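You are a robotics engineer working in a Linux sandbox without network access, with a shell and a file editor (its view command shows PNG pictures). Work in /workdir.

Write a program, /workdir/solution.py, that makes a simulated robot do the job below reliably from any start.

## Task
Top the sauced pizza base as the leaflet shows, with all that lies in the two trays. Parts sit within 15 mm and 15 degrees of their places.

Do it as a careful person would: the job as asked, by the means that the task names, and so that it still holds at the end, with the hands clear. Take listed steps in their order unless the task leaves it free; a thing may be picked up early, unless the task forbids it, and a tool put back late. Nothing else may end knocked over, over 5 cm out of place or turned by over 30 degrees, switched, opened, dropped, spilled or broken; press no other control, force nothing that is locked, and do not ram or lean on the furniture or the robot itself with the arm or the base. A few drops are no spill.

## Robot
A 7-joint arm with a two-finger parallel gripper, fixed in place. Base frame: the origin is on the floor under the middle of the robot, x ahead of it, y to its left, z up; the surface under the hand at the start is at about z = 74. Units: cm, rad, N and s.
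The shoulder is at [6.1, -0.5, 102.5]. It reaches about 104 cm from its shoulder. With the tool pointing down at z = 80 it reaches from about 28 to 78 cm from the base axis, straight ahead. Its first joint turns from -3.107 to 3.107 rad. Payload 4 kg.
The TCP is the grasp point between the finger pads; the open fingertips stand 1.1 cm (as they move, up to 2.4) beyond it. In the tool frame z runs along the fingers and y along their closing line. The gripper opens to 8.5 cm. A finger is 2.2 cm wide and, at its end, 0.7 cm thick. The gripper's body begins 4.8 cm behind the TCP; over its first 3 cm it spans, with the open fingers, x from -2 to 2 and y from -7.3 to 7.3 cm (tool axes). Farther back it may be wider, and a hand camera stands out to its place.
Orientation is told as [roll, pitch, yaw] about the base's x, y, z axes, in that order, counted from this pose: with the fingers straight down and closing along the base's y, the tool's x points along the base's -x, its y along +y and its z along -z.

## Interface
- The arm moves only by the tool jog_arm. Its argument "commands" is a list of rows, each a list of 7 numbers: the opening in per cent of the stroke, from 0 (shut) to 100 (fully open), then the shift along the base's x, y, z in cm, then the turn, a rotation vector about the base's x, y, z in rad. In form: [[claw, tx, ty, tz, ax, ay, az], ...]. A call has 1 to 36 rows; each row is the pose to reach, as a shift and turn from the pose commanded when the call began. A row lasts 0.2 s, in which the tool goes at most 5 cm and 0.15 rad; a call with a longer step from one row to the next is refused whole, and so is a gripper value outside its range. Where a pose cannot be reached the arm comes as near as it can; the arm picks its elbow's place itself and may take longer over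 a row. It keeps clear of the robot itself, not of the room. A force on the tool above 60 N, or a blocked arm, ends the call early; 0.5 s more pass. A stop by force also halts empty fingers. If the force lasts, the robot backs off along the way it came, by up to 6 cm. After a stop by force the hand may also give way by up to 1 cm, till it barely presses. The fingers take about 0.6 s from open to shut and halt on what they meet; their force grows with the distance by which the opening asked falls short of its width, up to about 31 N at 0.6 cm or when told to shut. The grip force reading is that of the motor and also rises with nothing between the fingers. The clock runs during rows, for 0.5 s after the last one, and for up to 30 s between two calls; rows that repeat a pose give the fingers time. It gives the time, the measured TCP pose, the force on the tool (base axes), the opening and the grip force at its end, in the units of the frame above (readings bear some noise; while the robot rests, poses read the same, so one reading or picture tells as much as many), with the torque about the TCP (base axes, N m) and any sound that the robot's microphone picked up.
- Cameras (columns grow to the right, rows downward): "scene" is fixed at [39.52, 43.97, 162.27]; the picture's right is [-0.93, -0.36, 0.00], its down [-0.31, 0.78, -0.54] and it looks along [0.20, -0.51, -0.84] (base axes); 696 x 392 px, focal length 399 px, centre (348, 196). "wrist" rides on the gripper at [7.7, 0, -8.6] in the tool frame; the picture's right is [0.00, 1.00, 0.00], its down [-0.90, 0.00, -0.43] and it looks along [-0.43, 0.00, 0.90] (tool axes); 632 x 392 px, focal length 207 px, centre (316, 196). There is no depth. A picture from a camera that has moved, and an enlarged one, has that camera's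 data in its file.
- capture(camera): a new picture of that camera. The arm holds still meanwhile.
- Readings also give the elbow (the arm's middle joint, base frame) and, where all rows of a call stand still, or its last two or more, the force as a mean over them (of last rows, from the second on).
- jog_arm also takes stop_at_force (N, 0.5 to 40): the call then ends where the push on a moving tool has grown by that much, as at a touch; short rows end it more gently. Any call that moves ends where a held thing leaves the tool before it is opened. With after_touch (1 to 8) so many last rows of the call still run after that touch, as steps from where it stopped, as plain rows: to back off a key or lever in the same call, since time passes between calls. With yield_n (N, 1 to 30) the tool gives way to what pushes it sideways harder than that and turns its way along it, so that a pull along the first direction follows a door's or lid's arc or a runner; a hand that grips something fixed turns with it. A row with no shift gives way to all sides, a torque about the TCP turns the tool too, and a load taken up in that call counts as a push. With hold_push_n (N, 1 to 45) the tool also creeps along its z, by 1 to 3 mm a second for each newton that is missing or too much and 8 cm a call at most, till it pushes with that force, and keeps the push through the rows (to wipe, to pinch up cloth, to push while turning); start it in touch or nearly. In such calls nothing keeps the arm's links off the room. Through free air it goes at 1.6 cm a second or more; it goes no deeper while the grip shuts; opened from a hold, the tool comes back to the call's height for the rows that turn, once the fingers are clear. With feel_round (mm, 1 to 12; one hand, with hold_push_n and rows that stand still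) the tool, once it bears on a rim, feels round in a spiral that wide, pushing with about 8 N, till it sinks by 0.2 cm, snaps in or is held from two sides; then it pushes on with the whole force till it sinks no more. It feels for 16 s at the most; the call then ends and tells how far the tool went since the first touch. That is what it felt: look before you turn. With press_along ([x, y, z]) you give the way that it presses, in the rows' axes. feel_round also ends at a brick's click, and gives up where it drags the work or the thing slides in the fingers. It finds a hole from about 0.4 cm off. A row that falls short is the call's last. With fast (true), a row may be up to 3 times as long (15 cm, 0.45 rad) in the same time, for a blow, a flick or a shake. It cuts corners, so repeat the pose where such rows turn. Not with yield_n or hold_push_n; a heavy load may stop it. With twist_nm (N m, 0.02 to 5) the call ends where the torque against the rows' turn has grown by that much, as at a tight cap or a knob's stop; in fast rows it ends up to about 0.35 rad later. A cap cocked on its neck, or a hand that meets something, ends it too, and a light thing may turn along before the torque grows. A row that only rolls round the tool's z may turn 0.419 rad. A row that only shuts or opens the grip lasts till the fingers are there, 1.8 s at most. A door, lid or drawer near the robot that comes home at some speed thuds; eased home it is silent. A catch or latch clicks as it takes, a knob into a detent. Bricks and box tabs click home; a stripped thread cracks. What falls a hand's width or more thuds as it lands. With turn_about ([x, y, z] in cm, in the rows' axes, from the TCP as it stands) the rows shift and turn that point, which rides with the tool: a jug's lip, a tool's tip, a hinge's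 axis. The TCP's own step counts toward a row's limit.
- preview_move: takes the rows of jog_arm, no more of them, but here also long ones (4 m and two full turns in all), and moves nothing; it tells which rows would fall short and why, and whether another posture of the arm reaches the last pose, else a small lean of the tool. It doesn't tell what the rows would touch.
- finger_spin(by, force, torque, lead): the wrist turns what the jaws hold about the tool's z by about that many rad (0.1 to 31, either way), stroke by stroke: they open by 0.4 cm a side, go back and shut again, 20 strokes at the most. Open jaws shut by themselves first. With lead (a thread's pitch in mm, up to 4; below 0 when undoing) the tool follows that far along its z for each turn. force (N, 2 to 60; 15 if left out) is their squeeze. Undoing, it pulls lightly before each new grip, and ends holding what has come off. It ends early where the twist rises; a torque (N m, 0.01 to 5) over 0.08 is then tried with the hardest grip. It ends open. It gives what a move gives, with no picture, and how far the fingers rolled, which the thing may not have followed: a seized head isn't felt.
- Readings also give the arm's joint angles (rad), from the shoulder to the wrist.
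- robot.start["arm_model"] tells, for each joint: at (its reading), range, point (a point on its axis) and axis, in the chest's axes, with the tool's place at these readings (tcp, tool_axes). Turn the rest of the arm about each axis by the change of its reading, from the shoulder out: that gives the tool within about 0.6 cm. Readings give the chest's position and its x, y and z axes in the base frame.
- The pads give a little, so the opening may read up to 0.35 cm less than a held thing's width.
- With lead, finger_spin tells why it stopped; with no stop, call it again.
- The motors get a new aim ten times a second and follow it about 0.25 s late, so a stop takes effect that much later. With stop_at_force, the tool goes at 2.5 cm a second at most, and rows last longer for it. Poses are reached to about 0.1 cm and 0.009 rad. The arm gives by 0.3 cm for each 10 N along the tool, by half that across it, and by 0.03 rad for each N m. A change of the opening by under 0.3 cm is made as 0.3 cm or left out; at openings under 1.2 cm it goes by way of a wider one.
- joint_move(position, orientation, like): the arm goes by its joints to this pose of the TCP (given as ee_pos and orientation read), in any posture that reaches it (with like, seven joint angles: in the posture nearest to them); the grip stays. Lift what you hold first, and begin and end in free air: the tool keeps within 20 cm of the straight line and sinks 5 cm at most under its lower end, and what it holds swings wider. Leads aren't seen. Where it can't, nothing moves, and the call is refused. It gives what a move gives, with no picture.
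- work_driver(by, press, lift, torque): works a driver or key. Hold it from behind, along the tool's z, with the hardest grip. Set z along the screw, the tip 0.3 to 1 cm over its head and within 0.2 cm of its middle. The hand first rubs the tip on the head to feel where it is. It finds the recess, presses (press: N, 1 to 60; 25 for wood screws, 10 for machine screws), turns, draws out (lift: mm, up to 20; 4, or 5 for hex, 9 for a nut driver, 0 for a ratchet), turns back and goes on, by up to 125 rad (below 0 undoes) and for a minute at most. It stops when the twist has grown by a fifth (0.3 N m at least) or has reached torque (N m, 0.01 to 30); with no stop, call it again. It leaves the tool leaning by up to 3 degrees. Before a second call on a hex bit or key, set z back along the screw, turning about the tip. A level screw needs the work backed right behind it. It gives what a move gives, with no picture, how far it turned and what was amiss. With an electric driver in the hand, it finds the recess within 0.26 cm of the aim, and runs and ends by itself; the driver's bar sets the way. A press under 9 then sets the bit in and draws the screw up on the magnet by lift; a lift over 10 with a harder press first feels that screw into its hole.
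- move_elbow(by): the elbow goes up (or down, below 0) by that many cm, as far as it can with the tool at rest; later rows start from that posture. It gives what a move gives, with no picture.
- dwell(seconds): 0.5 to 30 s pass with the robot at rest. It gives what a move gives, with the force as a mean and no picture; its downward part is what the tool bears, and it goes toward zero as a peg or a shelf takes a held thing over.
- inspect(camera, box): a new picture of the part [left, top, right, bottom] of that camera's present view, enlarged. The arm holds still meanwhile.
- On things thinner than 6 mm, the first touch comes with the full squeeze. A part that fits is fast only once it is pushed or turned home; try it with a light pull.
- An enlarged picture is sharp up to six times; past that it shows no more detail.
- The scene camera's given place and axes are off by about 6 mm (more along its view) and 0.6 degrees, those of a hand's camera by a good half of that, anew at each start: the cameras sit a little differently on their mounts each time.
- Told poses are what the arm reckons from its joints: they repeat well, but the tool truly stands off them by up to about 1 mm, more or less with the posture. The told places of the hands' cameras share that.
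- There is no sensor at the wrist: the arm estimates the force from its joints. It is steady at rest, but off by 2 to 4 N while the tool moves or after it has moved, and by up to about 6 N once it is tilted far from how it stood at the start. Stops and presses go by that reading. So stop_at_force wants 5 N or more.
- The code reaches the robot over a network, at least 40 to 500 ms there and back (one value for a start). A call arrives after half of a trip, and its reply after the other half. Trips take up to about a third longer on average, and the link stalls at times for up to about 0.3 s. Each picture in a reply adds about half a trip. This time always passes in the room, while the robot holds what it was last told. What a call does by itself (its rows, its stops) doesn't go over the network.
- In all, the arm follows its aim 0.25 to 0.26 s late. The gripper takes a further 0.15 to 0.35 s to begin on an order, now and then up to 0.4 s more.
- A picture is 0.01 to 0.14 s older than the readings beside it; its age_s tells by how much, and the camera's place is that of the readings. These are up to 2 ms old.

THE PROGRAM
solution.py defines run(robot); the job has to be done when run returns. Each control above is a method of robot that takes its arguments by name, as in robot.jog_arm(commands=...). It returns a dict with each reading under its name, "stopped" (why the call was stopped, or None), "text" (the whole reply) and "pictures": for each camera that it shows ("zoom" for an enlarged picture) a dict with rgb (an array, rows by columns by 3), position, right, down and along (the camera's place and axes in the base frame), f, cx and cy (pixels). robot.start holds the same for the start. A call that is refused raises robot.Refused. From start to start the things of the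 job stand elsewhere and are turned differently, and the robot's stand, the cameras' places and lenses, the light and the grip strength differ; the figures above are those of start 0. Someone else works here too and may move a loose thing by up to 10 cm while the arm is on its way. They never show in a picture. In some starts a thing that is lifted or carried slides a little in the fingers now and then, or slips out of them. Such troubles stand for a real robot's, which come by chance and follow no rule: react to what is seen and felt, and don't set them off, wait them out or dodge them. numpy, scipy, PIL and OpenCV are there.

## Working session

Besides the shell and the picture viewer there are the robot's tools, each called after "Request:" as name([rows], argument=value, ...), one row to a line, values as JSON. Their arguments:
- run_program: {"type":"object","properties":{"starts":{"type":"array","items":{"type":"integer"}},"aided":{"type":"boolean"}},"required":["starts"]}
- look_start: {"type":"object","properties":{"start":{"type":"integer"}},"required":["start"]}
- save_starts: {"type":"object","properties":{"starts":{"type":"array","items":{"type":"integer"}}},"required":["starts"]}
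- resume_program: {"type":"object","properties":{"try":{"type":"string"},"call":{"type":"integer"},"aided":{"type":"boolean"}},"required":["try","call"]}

Start 0 reads:
time_s: 0.0
ee_pos: [52.46, -11.17, 103.14]
orientation: [0.0, 0.0, 0.0]
force: [0.0, 0.0, 0.0]
wrist_torque: [0.0, 0.0, 0.0]
gripper_width: 8.52
grasp_force: 0.1
joint angles: [0.229, 0.476, 0.752, 1.391, -0.323, 1.4, -2.618]
elbow: [25.3, 3.78, 139.7]
chest position: [0.0, 0.0, 102.47]
chest axes: [[1.0, 0.0004, 0.0], [-0.0004, 1.0, 0.0], [0.0, 0.0, 1.0]]
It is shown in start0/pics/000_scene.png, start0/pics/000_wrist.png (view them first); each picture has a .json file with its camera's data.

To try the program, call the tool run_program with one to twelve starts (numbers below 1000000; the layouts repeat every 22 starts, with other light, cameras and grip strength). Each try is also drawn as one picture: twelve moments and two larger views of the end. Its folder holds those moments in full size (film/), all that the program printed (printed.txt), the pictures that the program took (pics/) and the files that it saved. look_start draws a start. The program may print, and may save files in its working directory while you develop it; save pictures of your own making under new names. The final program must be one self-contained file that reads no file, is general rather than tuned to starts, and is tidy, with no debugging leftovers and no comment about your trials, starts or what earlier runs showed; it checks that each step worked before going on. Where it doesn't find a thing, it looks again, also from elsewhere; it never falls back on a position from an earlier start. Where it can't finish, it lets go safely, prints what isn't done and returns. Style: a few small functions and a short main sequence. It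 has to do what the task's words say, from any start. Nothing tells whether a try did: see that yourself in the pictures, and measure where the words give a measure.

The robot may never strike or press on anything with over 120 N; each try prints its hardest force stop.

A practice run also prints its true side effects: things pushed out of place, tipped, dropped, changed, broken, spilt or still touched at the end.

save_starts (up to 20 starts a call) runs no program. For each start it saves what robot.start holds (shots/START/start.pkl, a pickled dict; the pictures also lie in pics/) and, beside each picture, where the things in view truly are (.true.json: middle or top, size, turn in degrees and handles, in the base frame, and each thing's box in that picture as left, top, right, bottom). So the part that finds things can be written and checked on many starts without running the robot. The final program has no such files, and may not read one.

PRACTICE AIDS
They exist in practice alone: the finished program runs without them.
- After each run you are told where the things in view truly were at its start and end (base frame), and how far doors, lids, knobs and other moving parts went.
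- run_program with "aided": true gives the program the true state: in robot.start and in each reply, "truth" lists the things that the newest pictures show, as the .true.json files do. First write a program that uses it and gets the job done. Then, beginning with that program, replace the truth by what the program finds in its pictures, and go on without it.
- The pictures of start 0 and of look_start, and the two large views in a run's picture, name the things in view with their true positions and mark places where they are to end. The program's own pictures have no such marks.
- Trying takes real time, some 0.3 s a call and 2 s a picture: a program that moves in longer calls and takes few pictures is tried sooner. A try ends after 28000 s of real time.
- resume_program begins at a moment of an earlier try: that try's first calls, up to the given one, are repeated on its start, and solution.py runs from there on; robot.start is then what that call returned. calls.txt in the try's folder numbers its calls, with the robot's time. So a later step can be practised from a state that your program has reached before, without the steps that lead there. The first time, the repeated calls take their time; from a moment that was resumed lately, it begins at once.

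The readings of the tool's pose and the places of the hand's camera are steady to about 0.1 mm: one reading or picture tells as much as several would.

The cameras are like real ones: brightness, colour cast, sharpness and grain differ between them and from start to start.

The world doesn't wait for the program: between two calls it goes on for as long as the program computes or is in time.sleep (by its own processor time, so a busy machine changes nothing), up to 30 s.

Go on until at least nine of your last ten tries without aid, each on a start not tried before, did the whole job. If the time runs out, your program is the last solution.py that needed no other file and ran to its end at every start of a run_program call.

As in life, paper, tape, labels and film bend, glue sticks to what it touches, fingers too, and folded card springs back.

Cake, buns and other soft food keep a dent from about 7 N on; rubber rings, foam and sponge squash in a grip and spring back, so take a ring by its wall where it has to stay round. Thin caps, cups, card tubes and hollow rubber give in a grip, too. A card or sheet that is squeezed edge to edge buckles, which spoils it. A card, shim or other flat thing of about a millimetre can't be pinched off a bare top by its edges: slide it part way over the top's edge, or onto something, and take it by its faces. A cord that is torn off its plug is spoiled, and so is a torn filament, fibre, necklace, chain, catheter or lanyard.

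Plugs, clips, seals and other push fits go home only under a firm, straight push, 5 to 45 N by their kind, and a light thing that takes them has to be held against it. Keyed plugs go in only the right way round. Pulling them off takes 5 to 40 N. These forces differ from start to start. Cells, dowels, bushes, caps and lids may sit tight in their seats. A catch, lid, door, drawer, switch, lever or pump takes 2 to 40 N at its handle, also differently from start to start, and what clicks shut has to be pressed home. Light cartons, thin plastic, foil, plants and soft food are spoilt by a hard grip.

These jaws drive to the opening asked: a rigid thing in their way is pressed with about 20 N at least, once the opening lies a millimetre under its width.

```bash
cd /workdir; ls -laR . | head -50; cat start0/pics/*.json; nproc; python3 -c "import sys,cv2,numpy,scipy;print(sys.version,cv2.__version__,numpy.__version__,scipy.__version__)"
```

```text
.:
total 16
drwxr-xr-x  4 agent agent 4096 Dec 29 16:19 .
drwxr-xr-x 22 root  root  4096 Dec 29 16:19 ..
drwxr-xr-x  2 agent agent 4096 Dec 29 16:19 pics
drwxr-xr-x  3 agent agent 4096 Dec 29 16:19 start0

./pics:
total 8
drwxr-xr-x 2 agent agent 4096 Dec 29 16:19 .
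drwxr-xr-x 4 agent agent 4096 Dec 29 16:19 ..

./start0:
total 12
drwxr-xr-x 3 agent agent 4096 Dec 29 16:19 .
drwxr-xr-x 4 agent agent 4096 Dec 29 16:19 ..
drwxr-xr-x 2 agent agent 4096 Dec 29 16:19 pics

./start0/pics:
total 800
drwxr-xr-x 2 agent agent   4096 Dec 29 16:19 .
drwxr-xr-x 3 agent agent   4096 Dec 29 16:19 ..
-rw-r--r-- 1 agent agent    194 Jan  1  1970 000_scene.json
-rw-r--r-- 1 agent agent 437925 Jan  1  1970 000_scene.png
-rw-r--r-- 1 agent agent    193 Jan  1  1970 000_wrist.json
-rw-r--r-- 1 agent agent 363404 Jan  1  1970 000_wrist.png
{"position": [39.52, 43.97, 162.27], "right": [-0.931, -0.365, 0.0], "down": [-0.3066, 0.782, -0.5427], "along": [0.1981, -0.5052, -0.8399], "f": 399.1, "cx": 348.0, "cy": 196.0, "age_s": 0.023}{"position": [44.81, -11.19, 111.75], "right": [-0.0004, 1.0, -0.0016], "down": [0.9043, 0.001, 0.427], "along": [0.427, -0.0013, -0.9043], "f": 206.9, "cx": 316.0, "cy": 196.0, "age_s": 0.017}2
3.13.15 (main, Aug  5 2026, 12:25:43) [GCC 15.3.0] 4.12.0 2.3.5 1.16.1
```

View /workdir/start0/pics/000_scene.png

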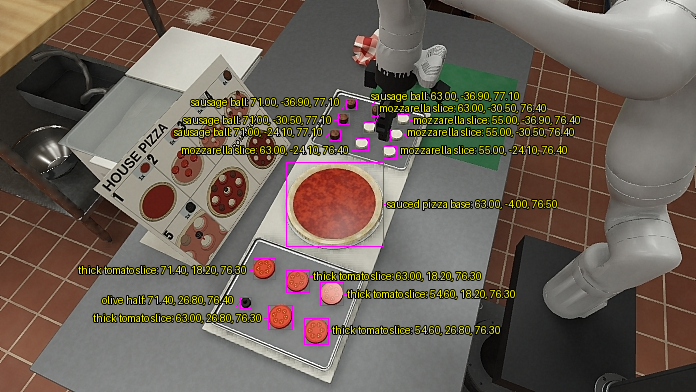

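View /workdir/start0/pics/000_wrist.png

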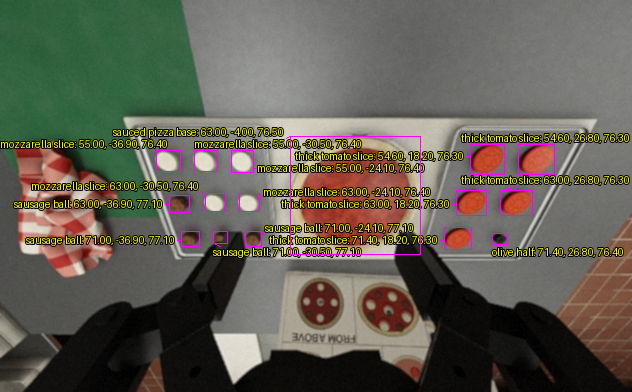

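Request:
save_starts(starts=[0,1,2,3,4,5,6,7,8,9,10,11,12,13,14,15,16,17,18,19])

```text
shots/0: start.pkl, pics/000_scene.true.json, pics/000_wrist.true.json
shots/1: start.pkl, pics/000_scene.true.json, pics/000_wrist.true.json
shots/2: start.pkl, pics/000_scene.true.json, pics/000_wrist.true.json
shots/3: start.pkl, pics/000_scene.true.json, pics/000_wrist.true.json
shots/4: start.pkl, pics/000_scene.true.json, pics/000_wrist.true.json
shots/5: start.pkl, pics/000_scene.true.json, pics/000_wrist.true.json
shots/6: start.pkl, pics/000_scene.true.json, pics/000_wrist.true.json
shots/7: start.pkl, pics/000_scene.true.json, pics/000_wrist.true.json
shots/8: start.pkl, pics/000_scene.true.json, pics/000_wrist.true.json
shots/9: start.pkl, pics/000_scene.true.json, pics/000_wrist.true.json
shots/10: start.pkl, pics/000_scene.true.json, pics/000_wrist.true.json
shots/11: start.pkl, pics/000_scene.true.json, pics/000_wrist.true.json
shots/12: start.pkl, pics/000_scene.true.json, pics/000_wrist.true.json
shots/13: start.pkl, pics/000_scene.true.json, pics/000_wrist.true.json
shots/14: start.pkl, pics/000_scene.true.json, pics/000_wrist.true.json
shots/15: start.pkl, pics/000_scene.true.json, pics/000_wrist.true.json
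shots/16: start.pkl, pics/000_scene.true.json, pics/000_wrist.true.json
shots/17: start.pkl, pics/000_scene.true.json, pics/000_wrist.true.json
shots/18: start.pkl, pics/000_scene.true.json, pics/000_wrist.true.json
shots/19: start.pkl, pics/000_scene.true.json, pics/000_wrist.true.json
```

Request:
look_start(start=1)

```text
time_s: 0.0
ee_pos: [28.65, 35.95, 108.27]
orientation: [0.002, 0.0, 0.0]
force: [0.0, 0.0, 0.0]
wrist_torque: [0.0, 0.0, 0.0]
gripper_width: 8.53
grasp_force: 0.1
joint angles: [1.03, 0.271, 0.035, 1.422, -0.01, 1.449, 2.147]
elbow: [12.22, 9.41, 143.01]
chest position: [0.02, 0.02, 102.48]
chest axes: [[1.0, 0.0004, 0.0], [-0.0004, 1.0, 0.0], [0.0, 0.0, 1.0]]
pictures: runs/002_start1/pics/000_scene.png, runs/002_start1/pics/000_wrist.png
```

```bash
cd /workdir; ls -R shots/0 runs; cat shots/0/pics/000_scene.true.json; echo; python3 -c "
import pickle
d=pickle.load(open('shots/0/start.pkl','rb'))
for k,v in d.items():
    if k=='pictures':
        for c,p in v.items(): print(c,{a:(b if a!='rgb' else b.shape) for a,b in p.items()})
    else: print(k,v)
"
```

```text
runs:
002_start1

runs/002_start1:
pics

runs/002_start1/pics:
000_scene.json
000_scene.png
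000_wrist.json
000_wrist.png

shots/0:
pics
start.pkl

shots/0/pics:
000_scene.json
000_scene.png
000_scene.true.json
000_wrist.json
000_wrist.png
000_wrist.true.json
{"time_s": 0.0, "things": [{"name": "thick tomato slice", "centre": [54.6, 18.2, 76.3], "size": [5.1, 5.1, 1.0], "yaw": -90.0, "tilt": 0, "foot_top_z": [75.8, 76.8], "box": [320, 282, 343, 305]}, {"name": "thick tomato slice", "centre": [54.6, 26.8, 76.3], "size": [5.1, 5.1, 1.0], "yaw": -67.0, "tilt": 0, "foot_top_z": [75.8, 76.8], "box": [304, 318, 328, 344]}, {"name": "thick tomato slice", "centre": [63.0, 18.2, 76.3], "size": [5.1, 5.1, 1.0], "yaw": -44.0, "tilt": 0, "foot_top_z": [75.8, 76.8], "box": [286, 270, 309, 292]}, {"name": "thick tomato slice", "centre": [63.0, 26.8, 76.3], "size": [5.1, 5.1, 1.0], "yaw": -21.0, "tilt": 0, "foot_top_z": [75.8, 76.8], "box": [268, 305, 292, 329]}, {"name": "thick tomato slice", "centre": [71.4, 18.2, 76.3], "size": [5.1, 5.1, 1.0], "yaw": 2.0, "tilt": 0, "foot_top_z": [75.8, 76.8], "box": [253, 258, 275, 279]}, {"name": "mozzarella slice", "centre": [55.0, -24.1, 76.4], "size": [3.6, 3.6, 1.2], "yaw": -90.0, "tilt": 0, "foot_top_z": [75.8, 77.0], "box": [383, 146, 396, 158]}, {"name": "mozzarella slice", "centre": [55.0, -30.5, 76.4], "size": [3.6, 3.6, 1.2], "yaw": -90.0, "tilt": 0, "foot_top_z": [75.8, 77.0], "box": [390, 129, 403, 141]}, {"name": "mozzarella slice", "centre": [55.0, -36.9, 76.4], "size": [3.6, 3.6, 1.2], "yaw": -90.0, "tilt": 0, "foot_top_z": [75.8, 77.0], "box": [397, 114, 409, 125]}, {"name": "mozzarella slice", "centre": [63.0, -24.1, 76.4], "size": [3.6, 3.6, 1.2], "yaw": -90.0, "tilt": 0, "foot_top_z": [75.8, 77.0], "box": [355, 138, 368, 150]}, {"name": "mozzarella slice", "centre": [63.0, -30.5, 76.4], "size": [3.6, 3.6, 1.2], "yaw":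 -90.0, "tilt": 0, "foot_top_z": [75.8, 77.0], "box": [363, 122, 375, 133]}, {"name": "sausage ball", "centre": [63.0, -36.9, 77.1], "size": [2.9, 3.1, 2.6], "yaw": -90.0, "tilt": 0, "foot_top_z": [75.8, 78.4], "box": [371, 105, 377, 116]}, {"name": "sausage ball", "centre": [71.0, -24.1, 77.1], "size": [2.9, 3.1, 2.6], "yaw": -20.0, "tilt": 0, "foot_top_z": [75.8, 78.4], "box": [329, 129, 340, 140]}, {"name": "sausage ball", "centre": [71.0, -30.5, 77.1], "size": [2.9, 3.1, 2.6], "yaw": 50.0, "tilt": 0, "foot_top_z": [75.8, 78.4], "box": [338, 113, 349, 124]}, {"name": "sausage ball", "centre": [71.0, -36.9, 77.1], "size": [2.9, 3.1, 2.6], "yaw": 120.0, "tilt": 0, "foot_top_z": [75.8, 78.4], "box": [346, 99, 356, 109]}, {"name": "olive half", "centre": [71.4, 26.8, 76.4], "size": [2.1, 2.1, 1.2], "yaw": -90.0, "tilt": 0, "foot_top_z": [75.8, 77.0], "box": [240, 297, 251, 308]}, {"name": "sauced pizza base", "centre": [63.0, -4.0, 76.5], "size": [24.2, 24.2, 1.4], "yaw": -90.0, "tilt": 0, "foot_top_z": [75.8, 77.1], "box": [286, 162, 383, 246]}]}
stopped None
text time_s: 0.0
ee_pos: [52.46, -11.17, 103.14]
orientation: [0.0, 0.0, 0.0]
force: [0.0, 0.0, 0.0]
wrist_torque: [0.0, 0.0, 0.0]
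gripper_width: 8.52
grasp_force: 0.1
joint angles: [0.229, 0.476, 0.752, 1.391, -0.323, 1.4, -2.618]
elbow: [25.3, 3.78, 139.7]
chest position: [0.0, 0.0, 102.47]
chest axes: [[1.0, 0.0004, 0.0], [-0.0004, 1.0, 0.0], [0.0, 0.0, 1.0]]
time_s 0.0
ee_pos [52.46, -11.17, 103.14]
orientation [0.0, 0.0, 0.0]
force [0.0, 0.0, 0.0]
wrist_torque [0.0, 0.0, 0.0]
gripper_width 8.52
grasp_force 0.1
joint angles [0.229, 0.476, 0.752, 1.391, -0.323, 1.4, -2.618]
elbow [25.3, 3.78, 139.7]
chest position [0.0, 0.0, 102.47]
chest axes [[1.0, 0.0004, 0.0], [-0.0004, 1.0, 0.0], [0.0, 0.0, 1.0]]
scene {'position': array([ 39.52,  43.97, 162.27]), 'right': array([-0.931, -0.365,  0.   ]), 'down': array([-0.3066,  0.782 , -0.5427]), 'along': array([ 0.1981, -0.5052, -0.8399]), 'f': 399.1, 'cx': 348.0, 'cy': 196.0, 'age_s': 0.023, 'rgb': (392, 696, 3)}
wrist {'position': array([ 44.81, -11.19, 111.75]), 'right': array([-4.0e-04,  1.0e+00, -1.6e-03]), 'down': array([0.9043, 0.001 , 0.427 ]), 'along': array([ 0.427 , -0.0013, -0.9043]), 'f': 206.9, 'cx': 316.0, 'cy': 196.0, 'age_s': 0.017, 'rgb': (392, 632, 3)}
arm_model {'at': [0.22811, 0.47682, 0.75276, 1.39138, -0.32306, 1.39923, -2.61869], 'range': [[-3.05433, 3.05433], [-2.19911, 2.19911], [-3.05433, 3.05433], [0.03491, 2.53073], [-3.05433, 3.05433], [-2.04204, 2.04204], [-3.05433, 3.05433]], 'point': [[6.0, 0.0, -12.84], [6.12, -0.52, 0.0], [15.67, 1.04, 18.69], [25.35, 3.76, 37.18], [43.41, -5.96, 33.42], [52.46, -11.16, 31.61], [52.45, -11.16, 14.86]], 'axis': [[0.0, 0.0, 1.0], [-0.2262, 0.9741, 0.0], [-0.4471, -0.1038, -0.8885], [0.4266, 0.8482, -0.3138], [-0.8534, 0.4925, 0.171], [0.4997, 0.8662, -0.001], [0.0008, 0.0007, 1.0]], 'slides': [False, False, False, False, False, False, False], 'tcp': [52.44, -11.17, 0.66], 'tool_axes': [[-1.0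, 0.0003, 0.0008], [0.0003, 1.0, -0.0007], [-0.0008, -0.0007, -1.0]]}
```

View /workdir/runs/002_start1/pics/000_scene.png

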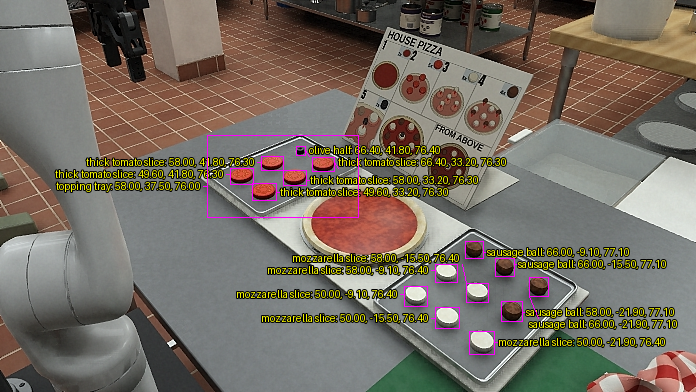

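```bash
cd /workdir; mkdir -p dev; cat > dev/mont.py <<'E'
import pickle,json,numpy as np,cv2
from collections import Counter
for cam in ['scene','wrist']:
  for part in range(2):
    ims=[]
    for s in range(part*10,part*10+10):
        d=pickle.load(open(f'shots/{s}/start.pkl','rb'))
        im=d['pictures'][cam]['rgb'][:,:,::-1].copy()
        im=cv2.resize(im,(696,392))
        cv2.putText(im,str(s),(5,25),0,1,(0,255,255),2)
        ims.append(im)
    ims+= [ims[0]*0]*2
    cv2.imwrite(f'dev/m_{cam}{part}.png',np.vstack([np.hstack(ims[i*3:i*3+3]) for i in range(4)]))
for s in range(20):
    d=pickle.load(open(f'shots/{s}/start.pkl','rb'))
    th={}
    for cam in ['scene','wrist']:
        for t in json.load(open(f'shots/{s}/pics/000_{cam}.true.json'))['things']:
            th[(t['name'],tuple(t['centre']))]=t
    print(s,d['ee_pos'],d['orientation'],dict(Counter(k[0] for k in th)),[ (t['name'],t['centre'],t['yaw'],t['size']) for t in th.values() if t['name'] not in('thick tomato slice','mozzarella slice','sausage ball','olive half')])
    print('    ',d['pictures']['scene']['position'],d['pictures']['scene']['f'],d['pictures']['scene']['rgb'].shape,d['pictures']['wrist']['f'],d['pictures']['wrist']['rgb'].shape,d['pictures']['wrist']['position']-np.array(d['ee_pos']),d['pictures']['wrist']['along'])
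E
python3 dev/mont.py
```

```text
0 [52.46, -11.17, 103.14] [0.0, 0.0, 0.0] {'thick tomato slice': 5, 'mozzarella slice': 5, 'sausage ball': 4, 'olive half': 1, 'sauced pizza base': 1} [('sauced pizza base', [63.0, -4.0, 76.5], -90.0, [24.2, 24.2, 1.4])]
     [ 39.52  43.97 162.27] 399.1 (392, 696, 3) 206.9 (392, 632, 3) [-7.65 -0.02  8.61] [ 0.427  -0.0013 -0.9043]
1 [28.65, 35.95, 108.27] [0.002, 0.0, 0.0] {'thick tomato slice': 5, 'mozzarella slice': 5, 'sausage ball': 4, 'olive half': 1, 'topping tray': 1} [('topping tray', [58.0, 37.5, 76.0], -90.0, [22.0, 28.0, 1.2])]
     [  1.76 -43.8  136.34] 497.0 (392, 696, 3) 206.9 (392, 632, 3) [-7.64 -0.05  8.61] [ 0.4296  0.0023 -0.903 ]
2 [45.87, -3.45, 106.62] [0.0, -0.002, 0.0] {'thick tomato slice': 5, 'mozzarella slice': 5, 'sausage ball': 4, 'olive half': 1, 'sauced pizza base': 1} [('sauced pizza base', [58.0, -4.0, 76.5], -90.0, [24.2, 24.2, 1.4])]
     [ 15.84  62.31 134.93] 460.7 (392, 696, 3) 206.9 (392, 632, 3) [-7.75 -0.02  8.56] [ 0.4326 -0.0015 -0.9016]
3 [49.89, -21.56, 103.49] [0.0, 0.0, 0.0] {'thick tomato slice': 5, 'mozzarella slice': 5, 'sausage ball': 4, 'olive half': 1, 'topping tray': 1} [('topping tray', [58.0, -10.5, 76.0], -90.0, [22.0, 28.0, 1.2])]
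     [ 13.76  79.15 187.23] 538.5 (392, 696, 3) 206.9 (392, 632, 3) [-7.71  0.03  8.58] [ 0.4317 -0.0011 -0.902 ]
4 [34.14, -39.52, 99.67] [0.0, 0.0, 0.0] {'thick tomato slice': 5, 'mozzarella slice': 5, 'sausage ball': 4, 'olive half': 1, 'topping tray': 1} [('topping tray', [63.0, -30.5, 76.0], -90.0, [22.0, 28.0, 1.2])]
     [ 18.28  26.94 164.34] 469.9 (392, 696, 3) 206.9 (392, 632, 3) [-7.65  0.05  8.59] [ 4.296e-01 -2.000e-04 -9.031e-01]
5 [48.43, 24.61, 105.6] [0.0, 0.0, 0.002] {'thick tomato slice': 5, 'mozzarella slice': 5, 'sausage ball': 4, 'olive half': 1, 'sauced pizza base': 1} [('sauced pizza base', [58.0, 11.0, 76.5], -90.0, [24.2, 24.2, 1.4])]
     [  4.54  52.4  150.52] 467.1 (392, 696, 3) 206.9 (392, 632, 3) [-7.66 -0.09  8.59] [ 0.4302 -0.0011 -0.9028]
6 [54.2, 3.69, 100.65] [0.0, 0.0, 0.0] {'thick tomato slice': 5, 'mozzarella slice': 5, 'sausage ball': 4, 'olive half': 1, 'sauced pizza base': 1} [('sauced pizza base', [58.0, -4.0, 76.5], -90.0, [24.2, 24.2, 1.4])]
     [ 28.41 -51.25 162.26] 406.8 (392, 696, 3) 206.9 (392, 632, 3) [-7.67 -0.06  8.61] [ 4.298e-01 -9.000e-04 -9.029e-01]
7 [39.18, 24.07, 110.31] [0.0, 0.0, 0.0] {'thick tomato slice': 5, 'mozzarella slice': 5, 'sausage ball': 4, 'olive half': 1, 'topping tray': 1} [('topping tray', [58.0, 27.5, 76.0], -90.0, [22.0, 28.0, 1.2])]
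     [ 21.66 -47.31 158.82] 426.0 (392, 696, 3) 206.9 (392, 632, 3) [-7.63 -0.04  8.62] [ 0.4304 -0.0029 -0.9026]
8 [53.87, 7.23, 99.35] [0.0, 0.0, 0.0] {'thick tomato slice': 5, 'mozzarella slice': 5, 'sausage ball': 4, 'olive half': 1, 'sauced pizza base': 1} [('sauced pizza base', [58.0, 1.0, 76.5], -90.0, [24.2, 24.2, 1.4])]
     [ -7.53  83.55 160.61] 538.5 (392, 696, 3) 206.9 (392, 632, 3) [-7.68  0.05  8.59] [ 4.306e-01 -1.000e-04 -9.025e-01]
9 [49.71, -19.81, 100.75] [0.0, 0.0, 0.0] {'thick tomato slice': 5, 'mozzarella slice': 5, 'sausage ball': 4, 'olive half': 1, 'topping tray': 1} [('topping tray', [58.0, -15.5, 76.0], -90.0, [22.0, 28.0, 1.2])]
     [  6.54  51.11 156.17] 472.7 (392, 696, 3) 206.9 (392, 632, 3) [-7.63 -0.02  8.61] [ 4.295e-01  9.000e-04 -9.030e-01]
10 [45.3, -29.92, 103.38] [0.002, 0.0, 0.0] {'thick tomato slice': 5, 'mozzarella slice': 5, 'sausage ball': 4, 'olive half': 1, 'topping tray': 1} [('topping tray', [63.0, -25.5, 76.0], -90.0, [22.0, 28.0, 1.2])]
     [ 31.47  60.29 149.53] 410.4 (392, 696, 3) 206.9 (392, 632, 3) [-7.74 -0.01  8.58] [ 4.307e-01  9.000e-04 -9.025e-01]
11 [45.89, -3.25, 106.97] [0.002, 0.0, -0.002] {'thick tomato slice': 5, 'mozzarella slice': 5, 'sausage ball': 4, 'olive half': 1, 'sauced pizza base': 1} [('sauced pizza base', [58.0, 6.0, 76.5], -90.0, [24.2, 24.2, 1.4])]
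     [ 15.36  78.85 182.5 ] 538.5 (392, 696, 3) 206.9 (392, 632, 3) [-7.65  0.04  8.58] [ 4.296e-01  1.000e-04 -9.030e-01]
12 [47.08, -27.07, 106.2] [0.0, 0.002, 0.0] {'thick tomato slice': 5, 'mozzarella slice': 5, 'sausage ball': 4, 'olive half': 1, 'topping tray': 1} [('topping tray', [58.0, -15.5, 76.0], -90.0, [22.0, 28.0, 1.2])]
     [ 17.81  62.87 149.45] 404.0 (392, 696, 3) 206.9 (392, 632, 3) [-7.67 -0.06  8.64] [ 4.296e-01  5.000e-04 -9.030e-01]
13 [50.21, -20.73, 102.33] [0.0, 0.0, 0.0] {'thick tomato slice': 5, 'mozzarella slice': 5, 'sausage ball': 4, 'olive half': 1, 'topping tray': 1} [('topping tray', [58.0, -15.5, 76.0], -90.0, [22.0, 28.0, 1.2])]
     [ -3.11  80.32 175.82] 538.5 (392, 696, 3) 206.9 (392, 632, 3) [-7.65 -0.05  8.62] [ 4.302e-01  3.000e-04 -9.027e-01]
14 [36.83, 27.5, 107.7] [0.0, 0.002, 0.003] {'thick tomato slice': 5, 'mozzarella slice': 5, 'sausage ball': 4, 'olive half': 1, 'topping tray': 1} [('topping tray', [63.0, 37.5, 76.0], -90.0, [22.0, 28.0, 1.2])]
     [ -5.74 -99.76 191.38] 538.5 (392, 696, 3) 206.9 (392, 632, 3) [-7.71 -0.04  8.61] [ 0.4287  0.0015 -0.9035]
15 [43.67, -14.24, 108.79] [0.0, 0.002, 0.002] {'thick tomato slice': 5, 'mozzarella slice': 5, 'sausage ball': 4, 'olive half': 1, 'topping tray': 1} [('topping tray', [58.0, -15.5, 76.0], -90.0, [22.0, 28.0, 1.2])]
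     [ 30.64  54.97 163.75] 400.3 (392, 696, 3) 206.9 (392, 632, 3) [-7.68  0.05  8.59] [ 0.4277  0.0017 -0.9039]
16 [45.36, 7.59, 109.96] [0.0, 0.0, 0.002] {'thick tomato slice': 5, 'mozzarella slice': 5, 'sausage ball': 4, 'olive half': 1, 'sauced pizza base': 1} [('sauced pizza base', [58.0, 1.0, 76.5], -90.0, [24.2, 24.2, 1.4])]
     [  1.13  82.9  165.39] 538.5 (392, 696, 3) 206.9 (392, 632, 3) [-7.75  0.04  8.6 ] [ 4.293e-01  5.000e-04 -9.032e-01]
17 [44.89, 9.88, 108.52] [0.0, 0.0, 0.002] {'thick tomato slice': 5, 'mozzarella slice': 5, 'sausage ball': 4, 'olive half': 1, 'sauced pizza base': 1} [('sauced pizza base', [58.0, 6.0, 76.5], -90.0, [24.2, 24.2, 1.4])]
     [ 13.89 -38.51 158.51] 496.6 (392, 696, 3) 206.9 (392, 632, 3) [-7.62  0.    8.6 ] [ 0.429   0.0019 -0.9034]
18 [46.2, 23.16, 100.14] [0.0, 0.0, 0.002] {'thick tomato slice': 5, 'mozzarella slice': 5, 'sausage ball': 4, 'olive half': 1, 'topping tray': 1} [('topping tray', [63.0, 27.5, 76.0], -90.0, [22.0, 28.0, 1.2])]
     [ 46.94  68.66 146.07] 415.8 (392, 696, 3) 206.9 (392, 632, 3) [-7.64  0.07  8.57] [ 0.4302 -0.0011 -0.9027]
19 [46.68, -17.84, 108.06] [0.0, -0.002, 0.002] {'thick tomato slice': 5, 'mozzarella slice': 5, 'sausage ball': 4, 'olive half': 1, 'topping tray': 1} [('topping tray', [63.0, -25.5, 76.0], -90.0, [22.0, 28.0, 1.2])]
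     [ 12.61  71.65 179.71] 538.5 (392, 696, 3) 206.9 (392, 632, 3) [-7.75 -0.02  8.6 ] [ 4.320e-01  3.000e-04 -9.019e-01]
```

View /workdir/dev/m_scene0.png

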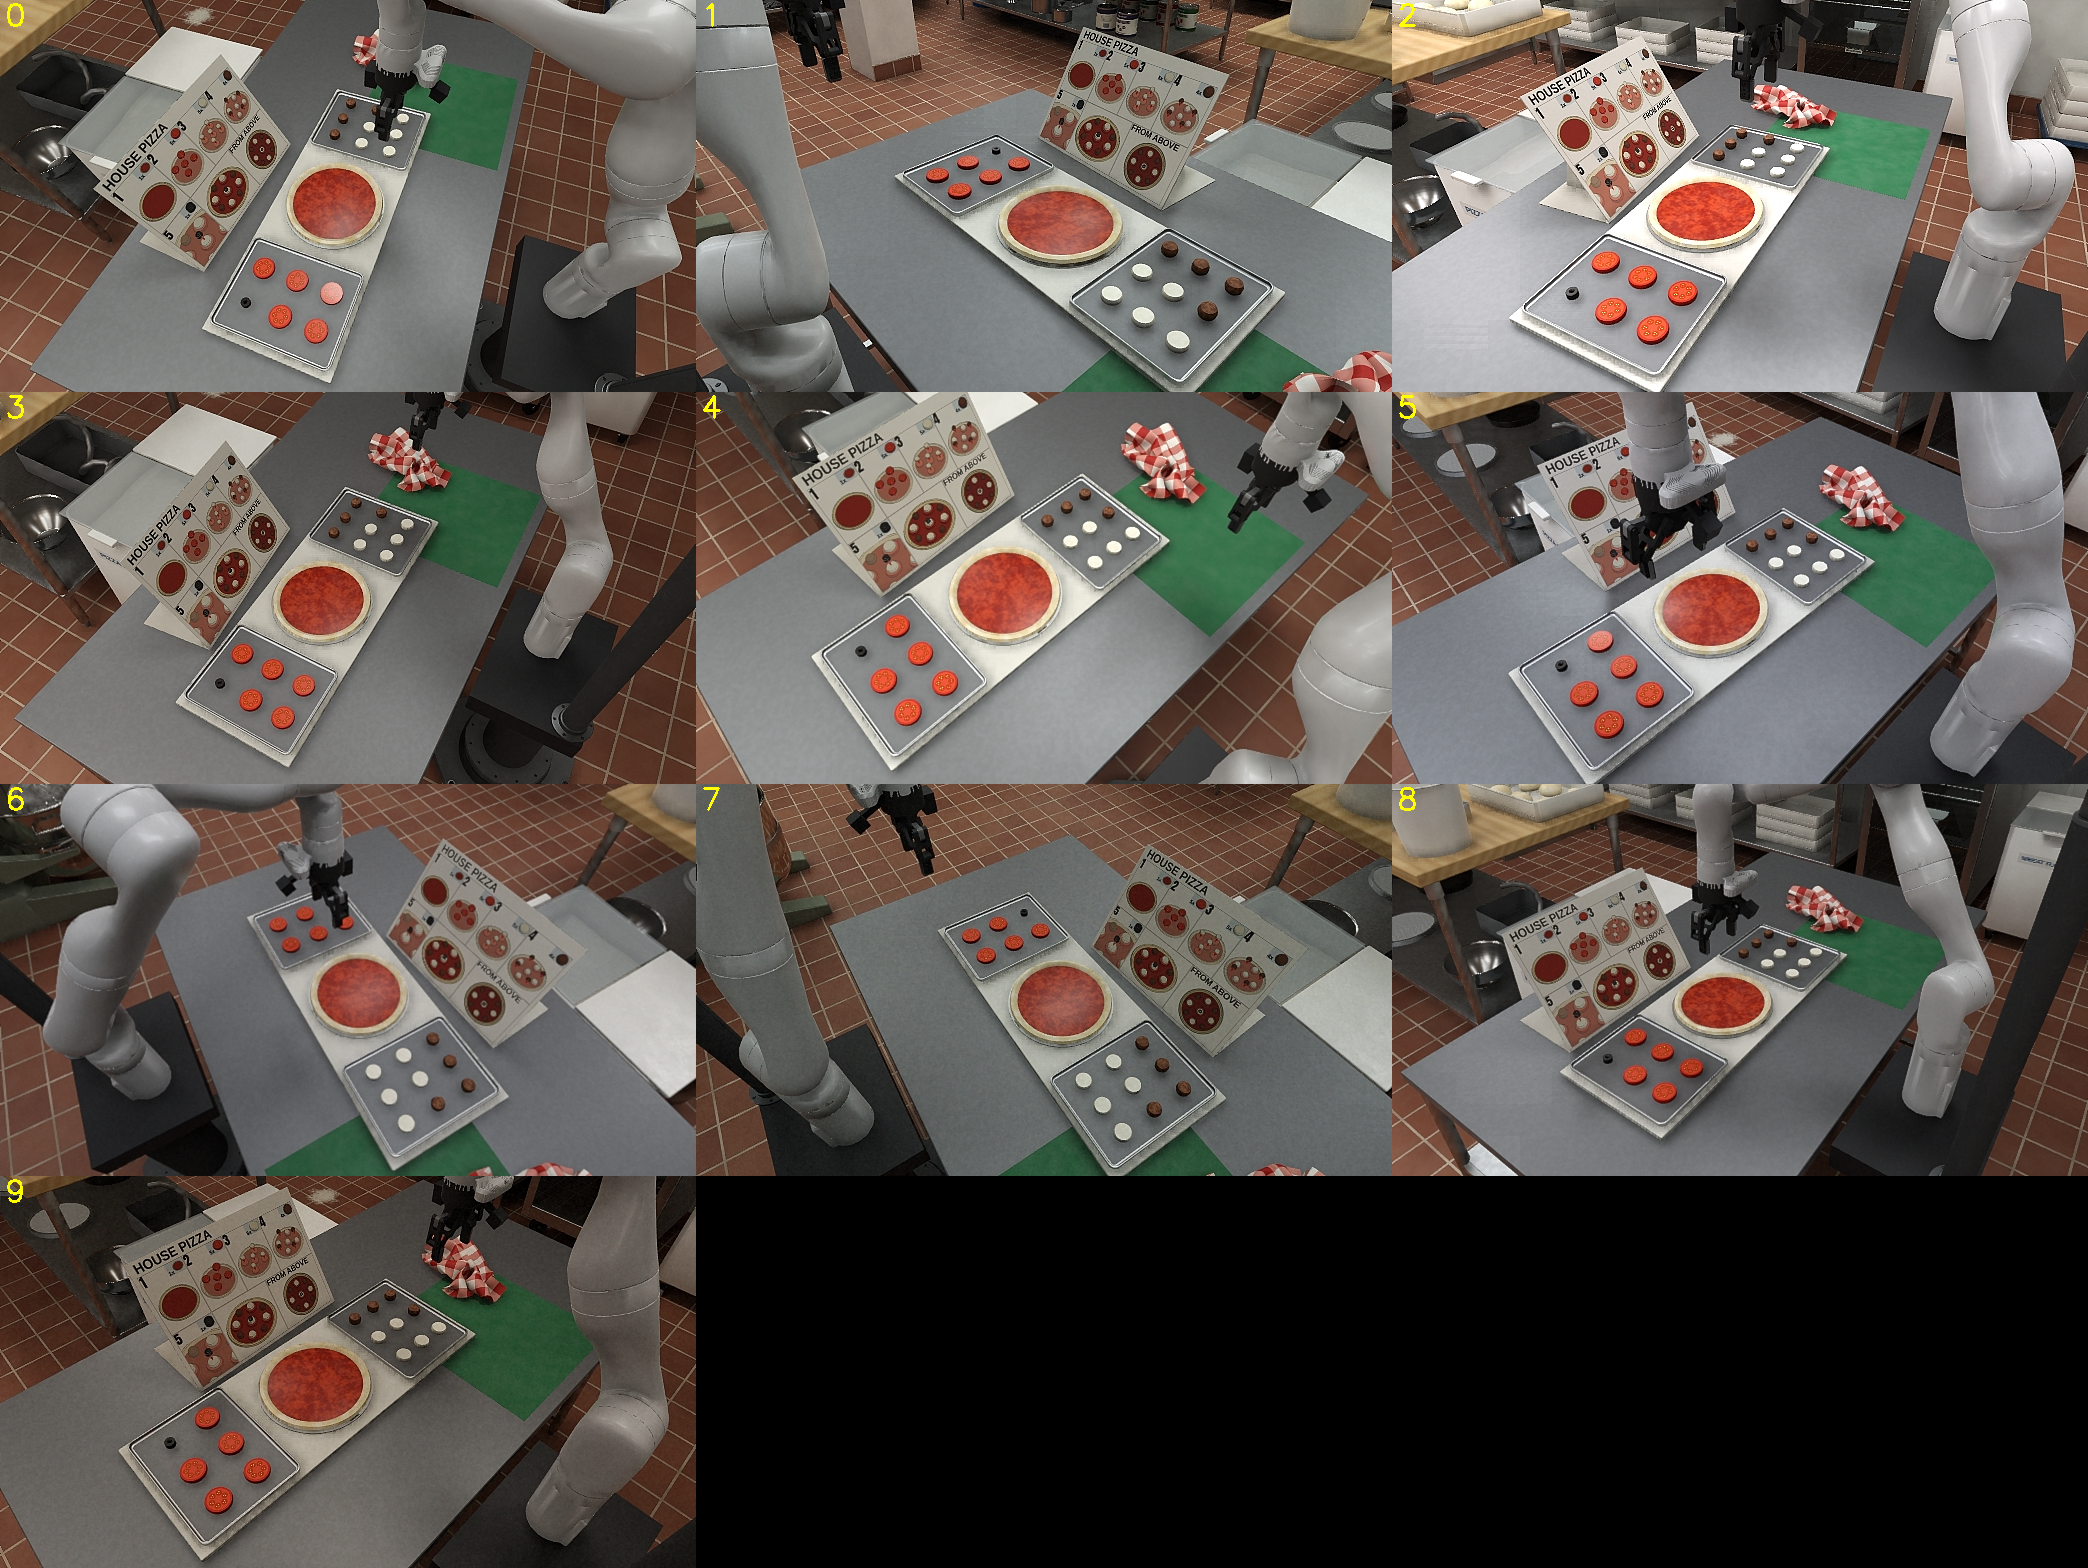

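View /workdir/dev/m_scene1.png

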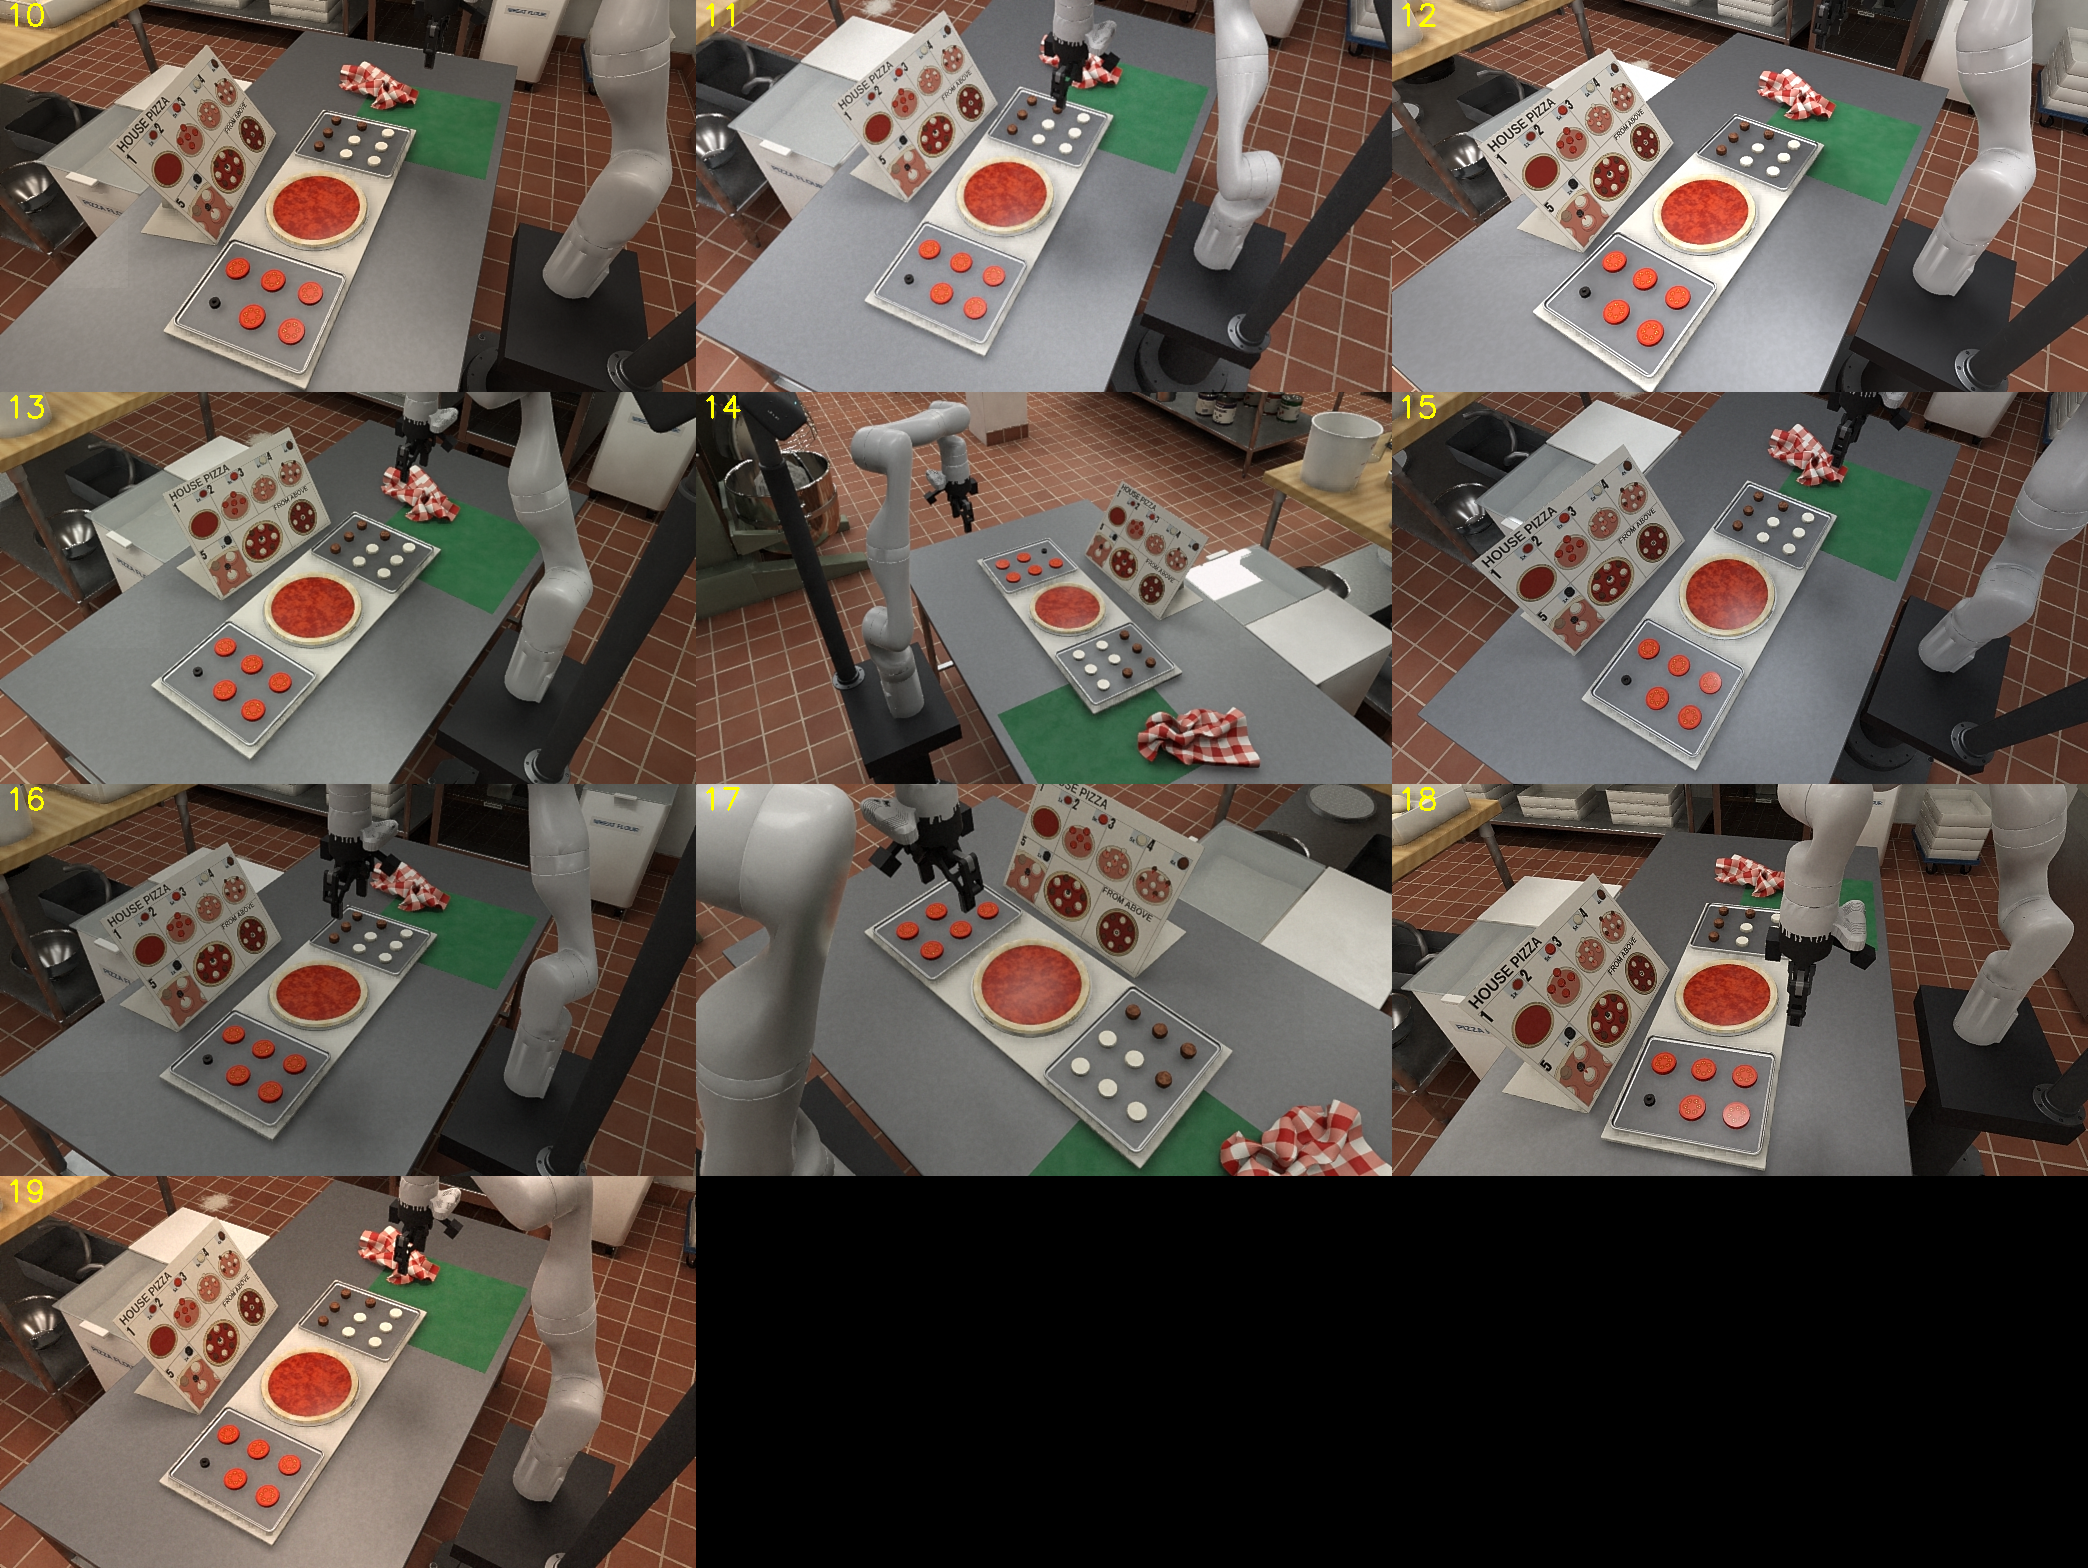

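```bash
cd /workdir; cat > solution.py <<'E'
import numpy as np
def run(robot):
    p=np.array(robot.start['ee_pos'])
    print(p)
    if abs(p[0]-28.65)<0.3:
        for b in ([340,15,540,215],[350,20,460,100],[430,40,540,140],[335,85,445,185],[410,115,510,215]):
            r=robot.inspect(camera='scene',box=b)
            print(r['text'],{k:v for k,v in r['pictures']['zoom'].items() if k!='rgb'},r['pictures']['zoom']['rgb'].shape)
    else:
        for b in ([90,0,330,210],):
            r=robot.inspect(camera='scene',box=b)
            print(r['text'],{k:v for k,v in r['pictures']['zoom'].items() if k!='rgb'},r['pictures']['zoom']['rgb'].shape)
E
```

```text
(no output)
```

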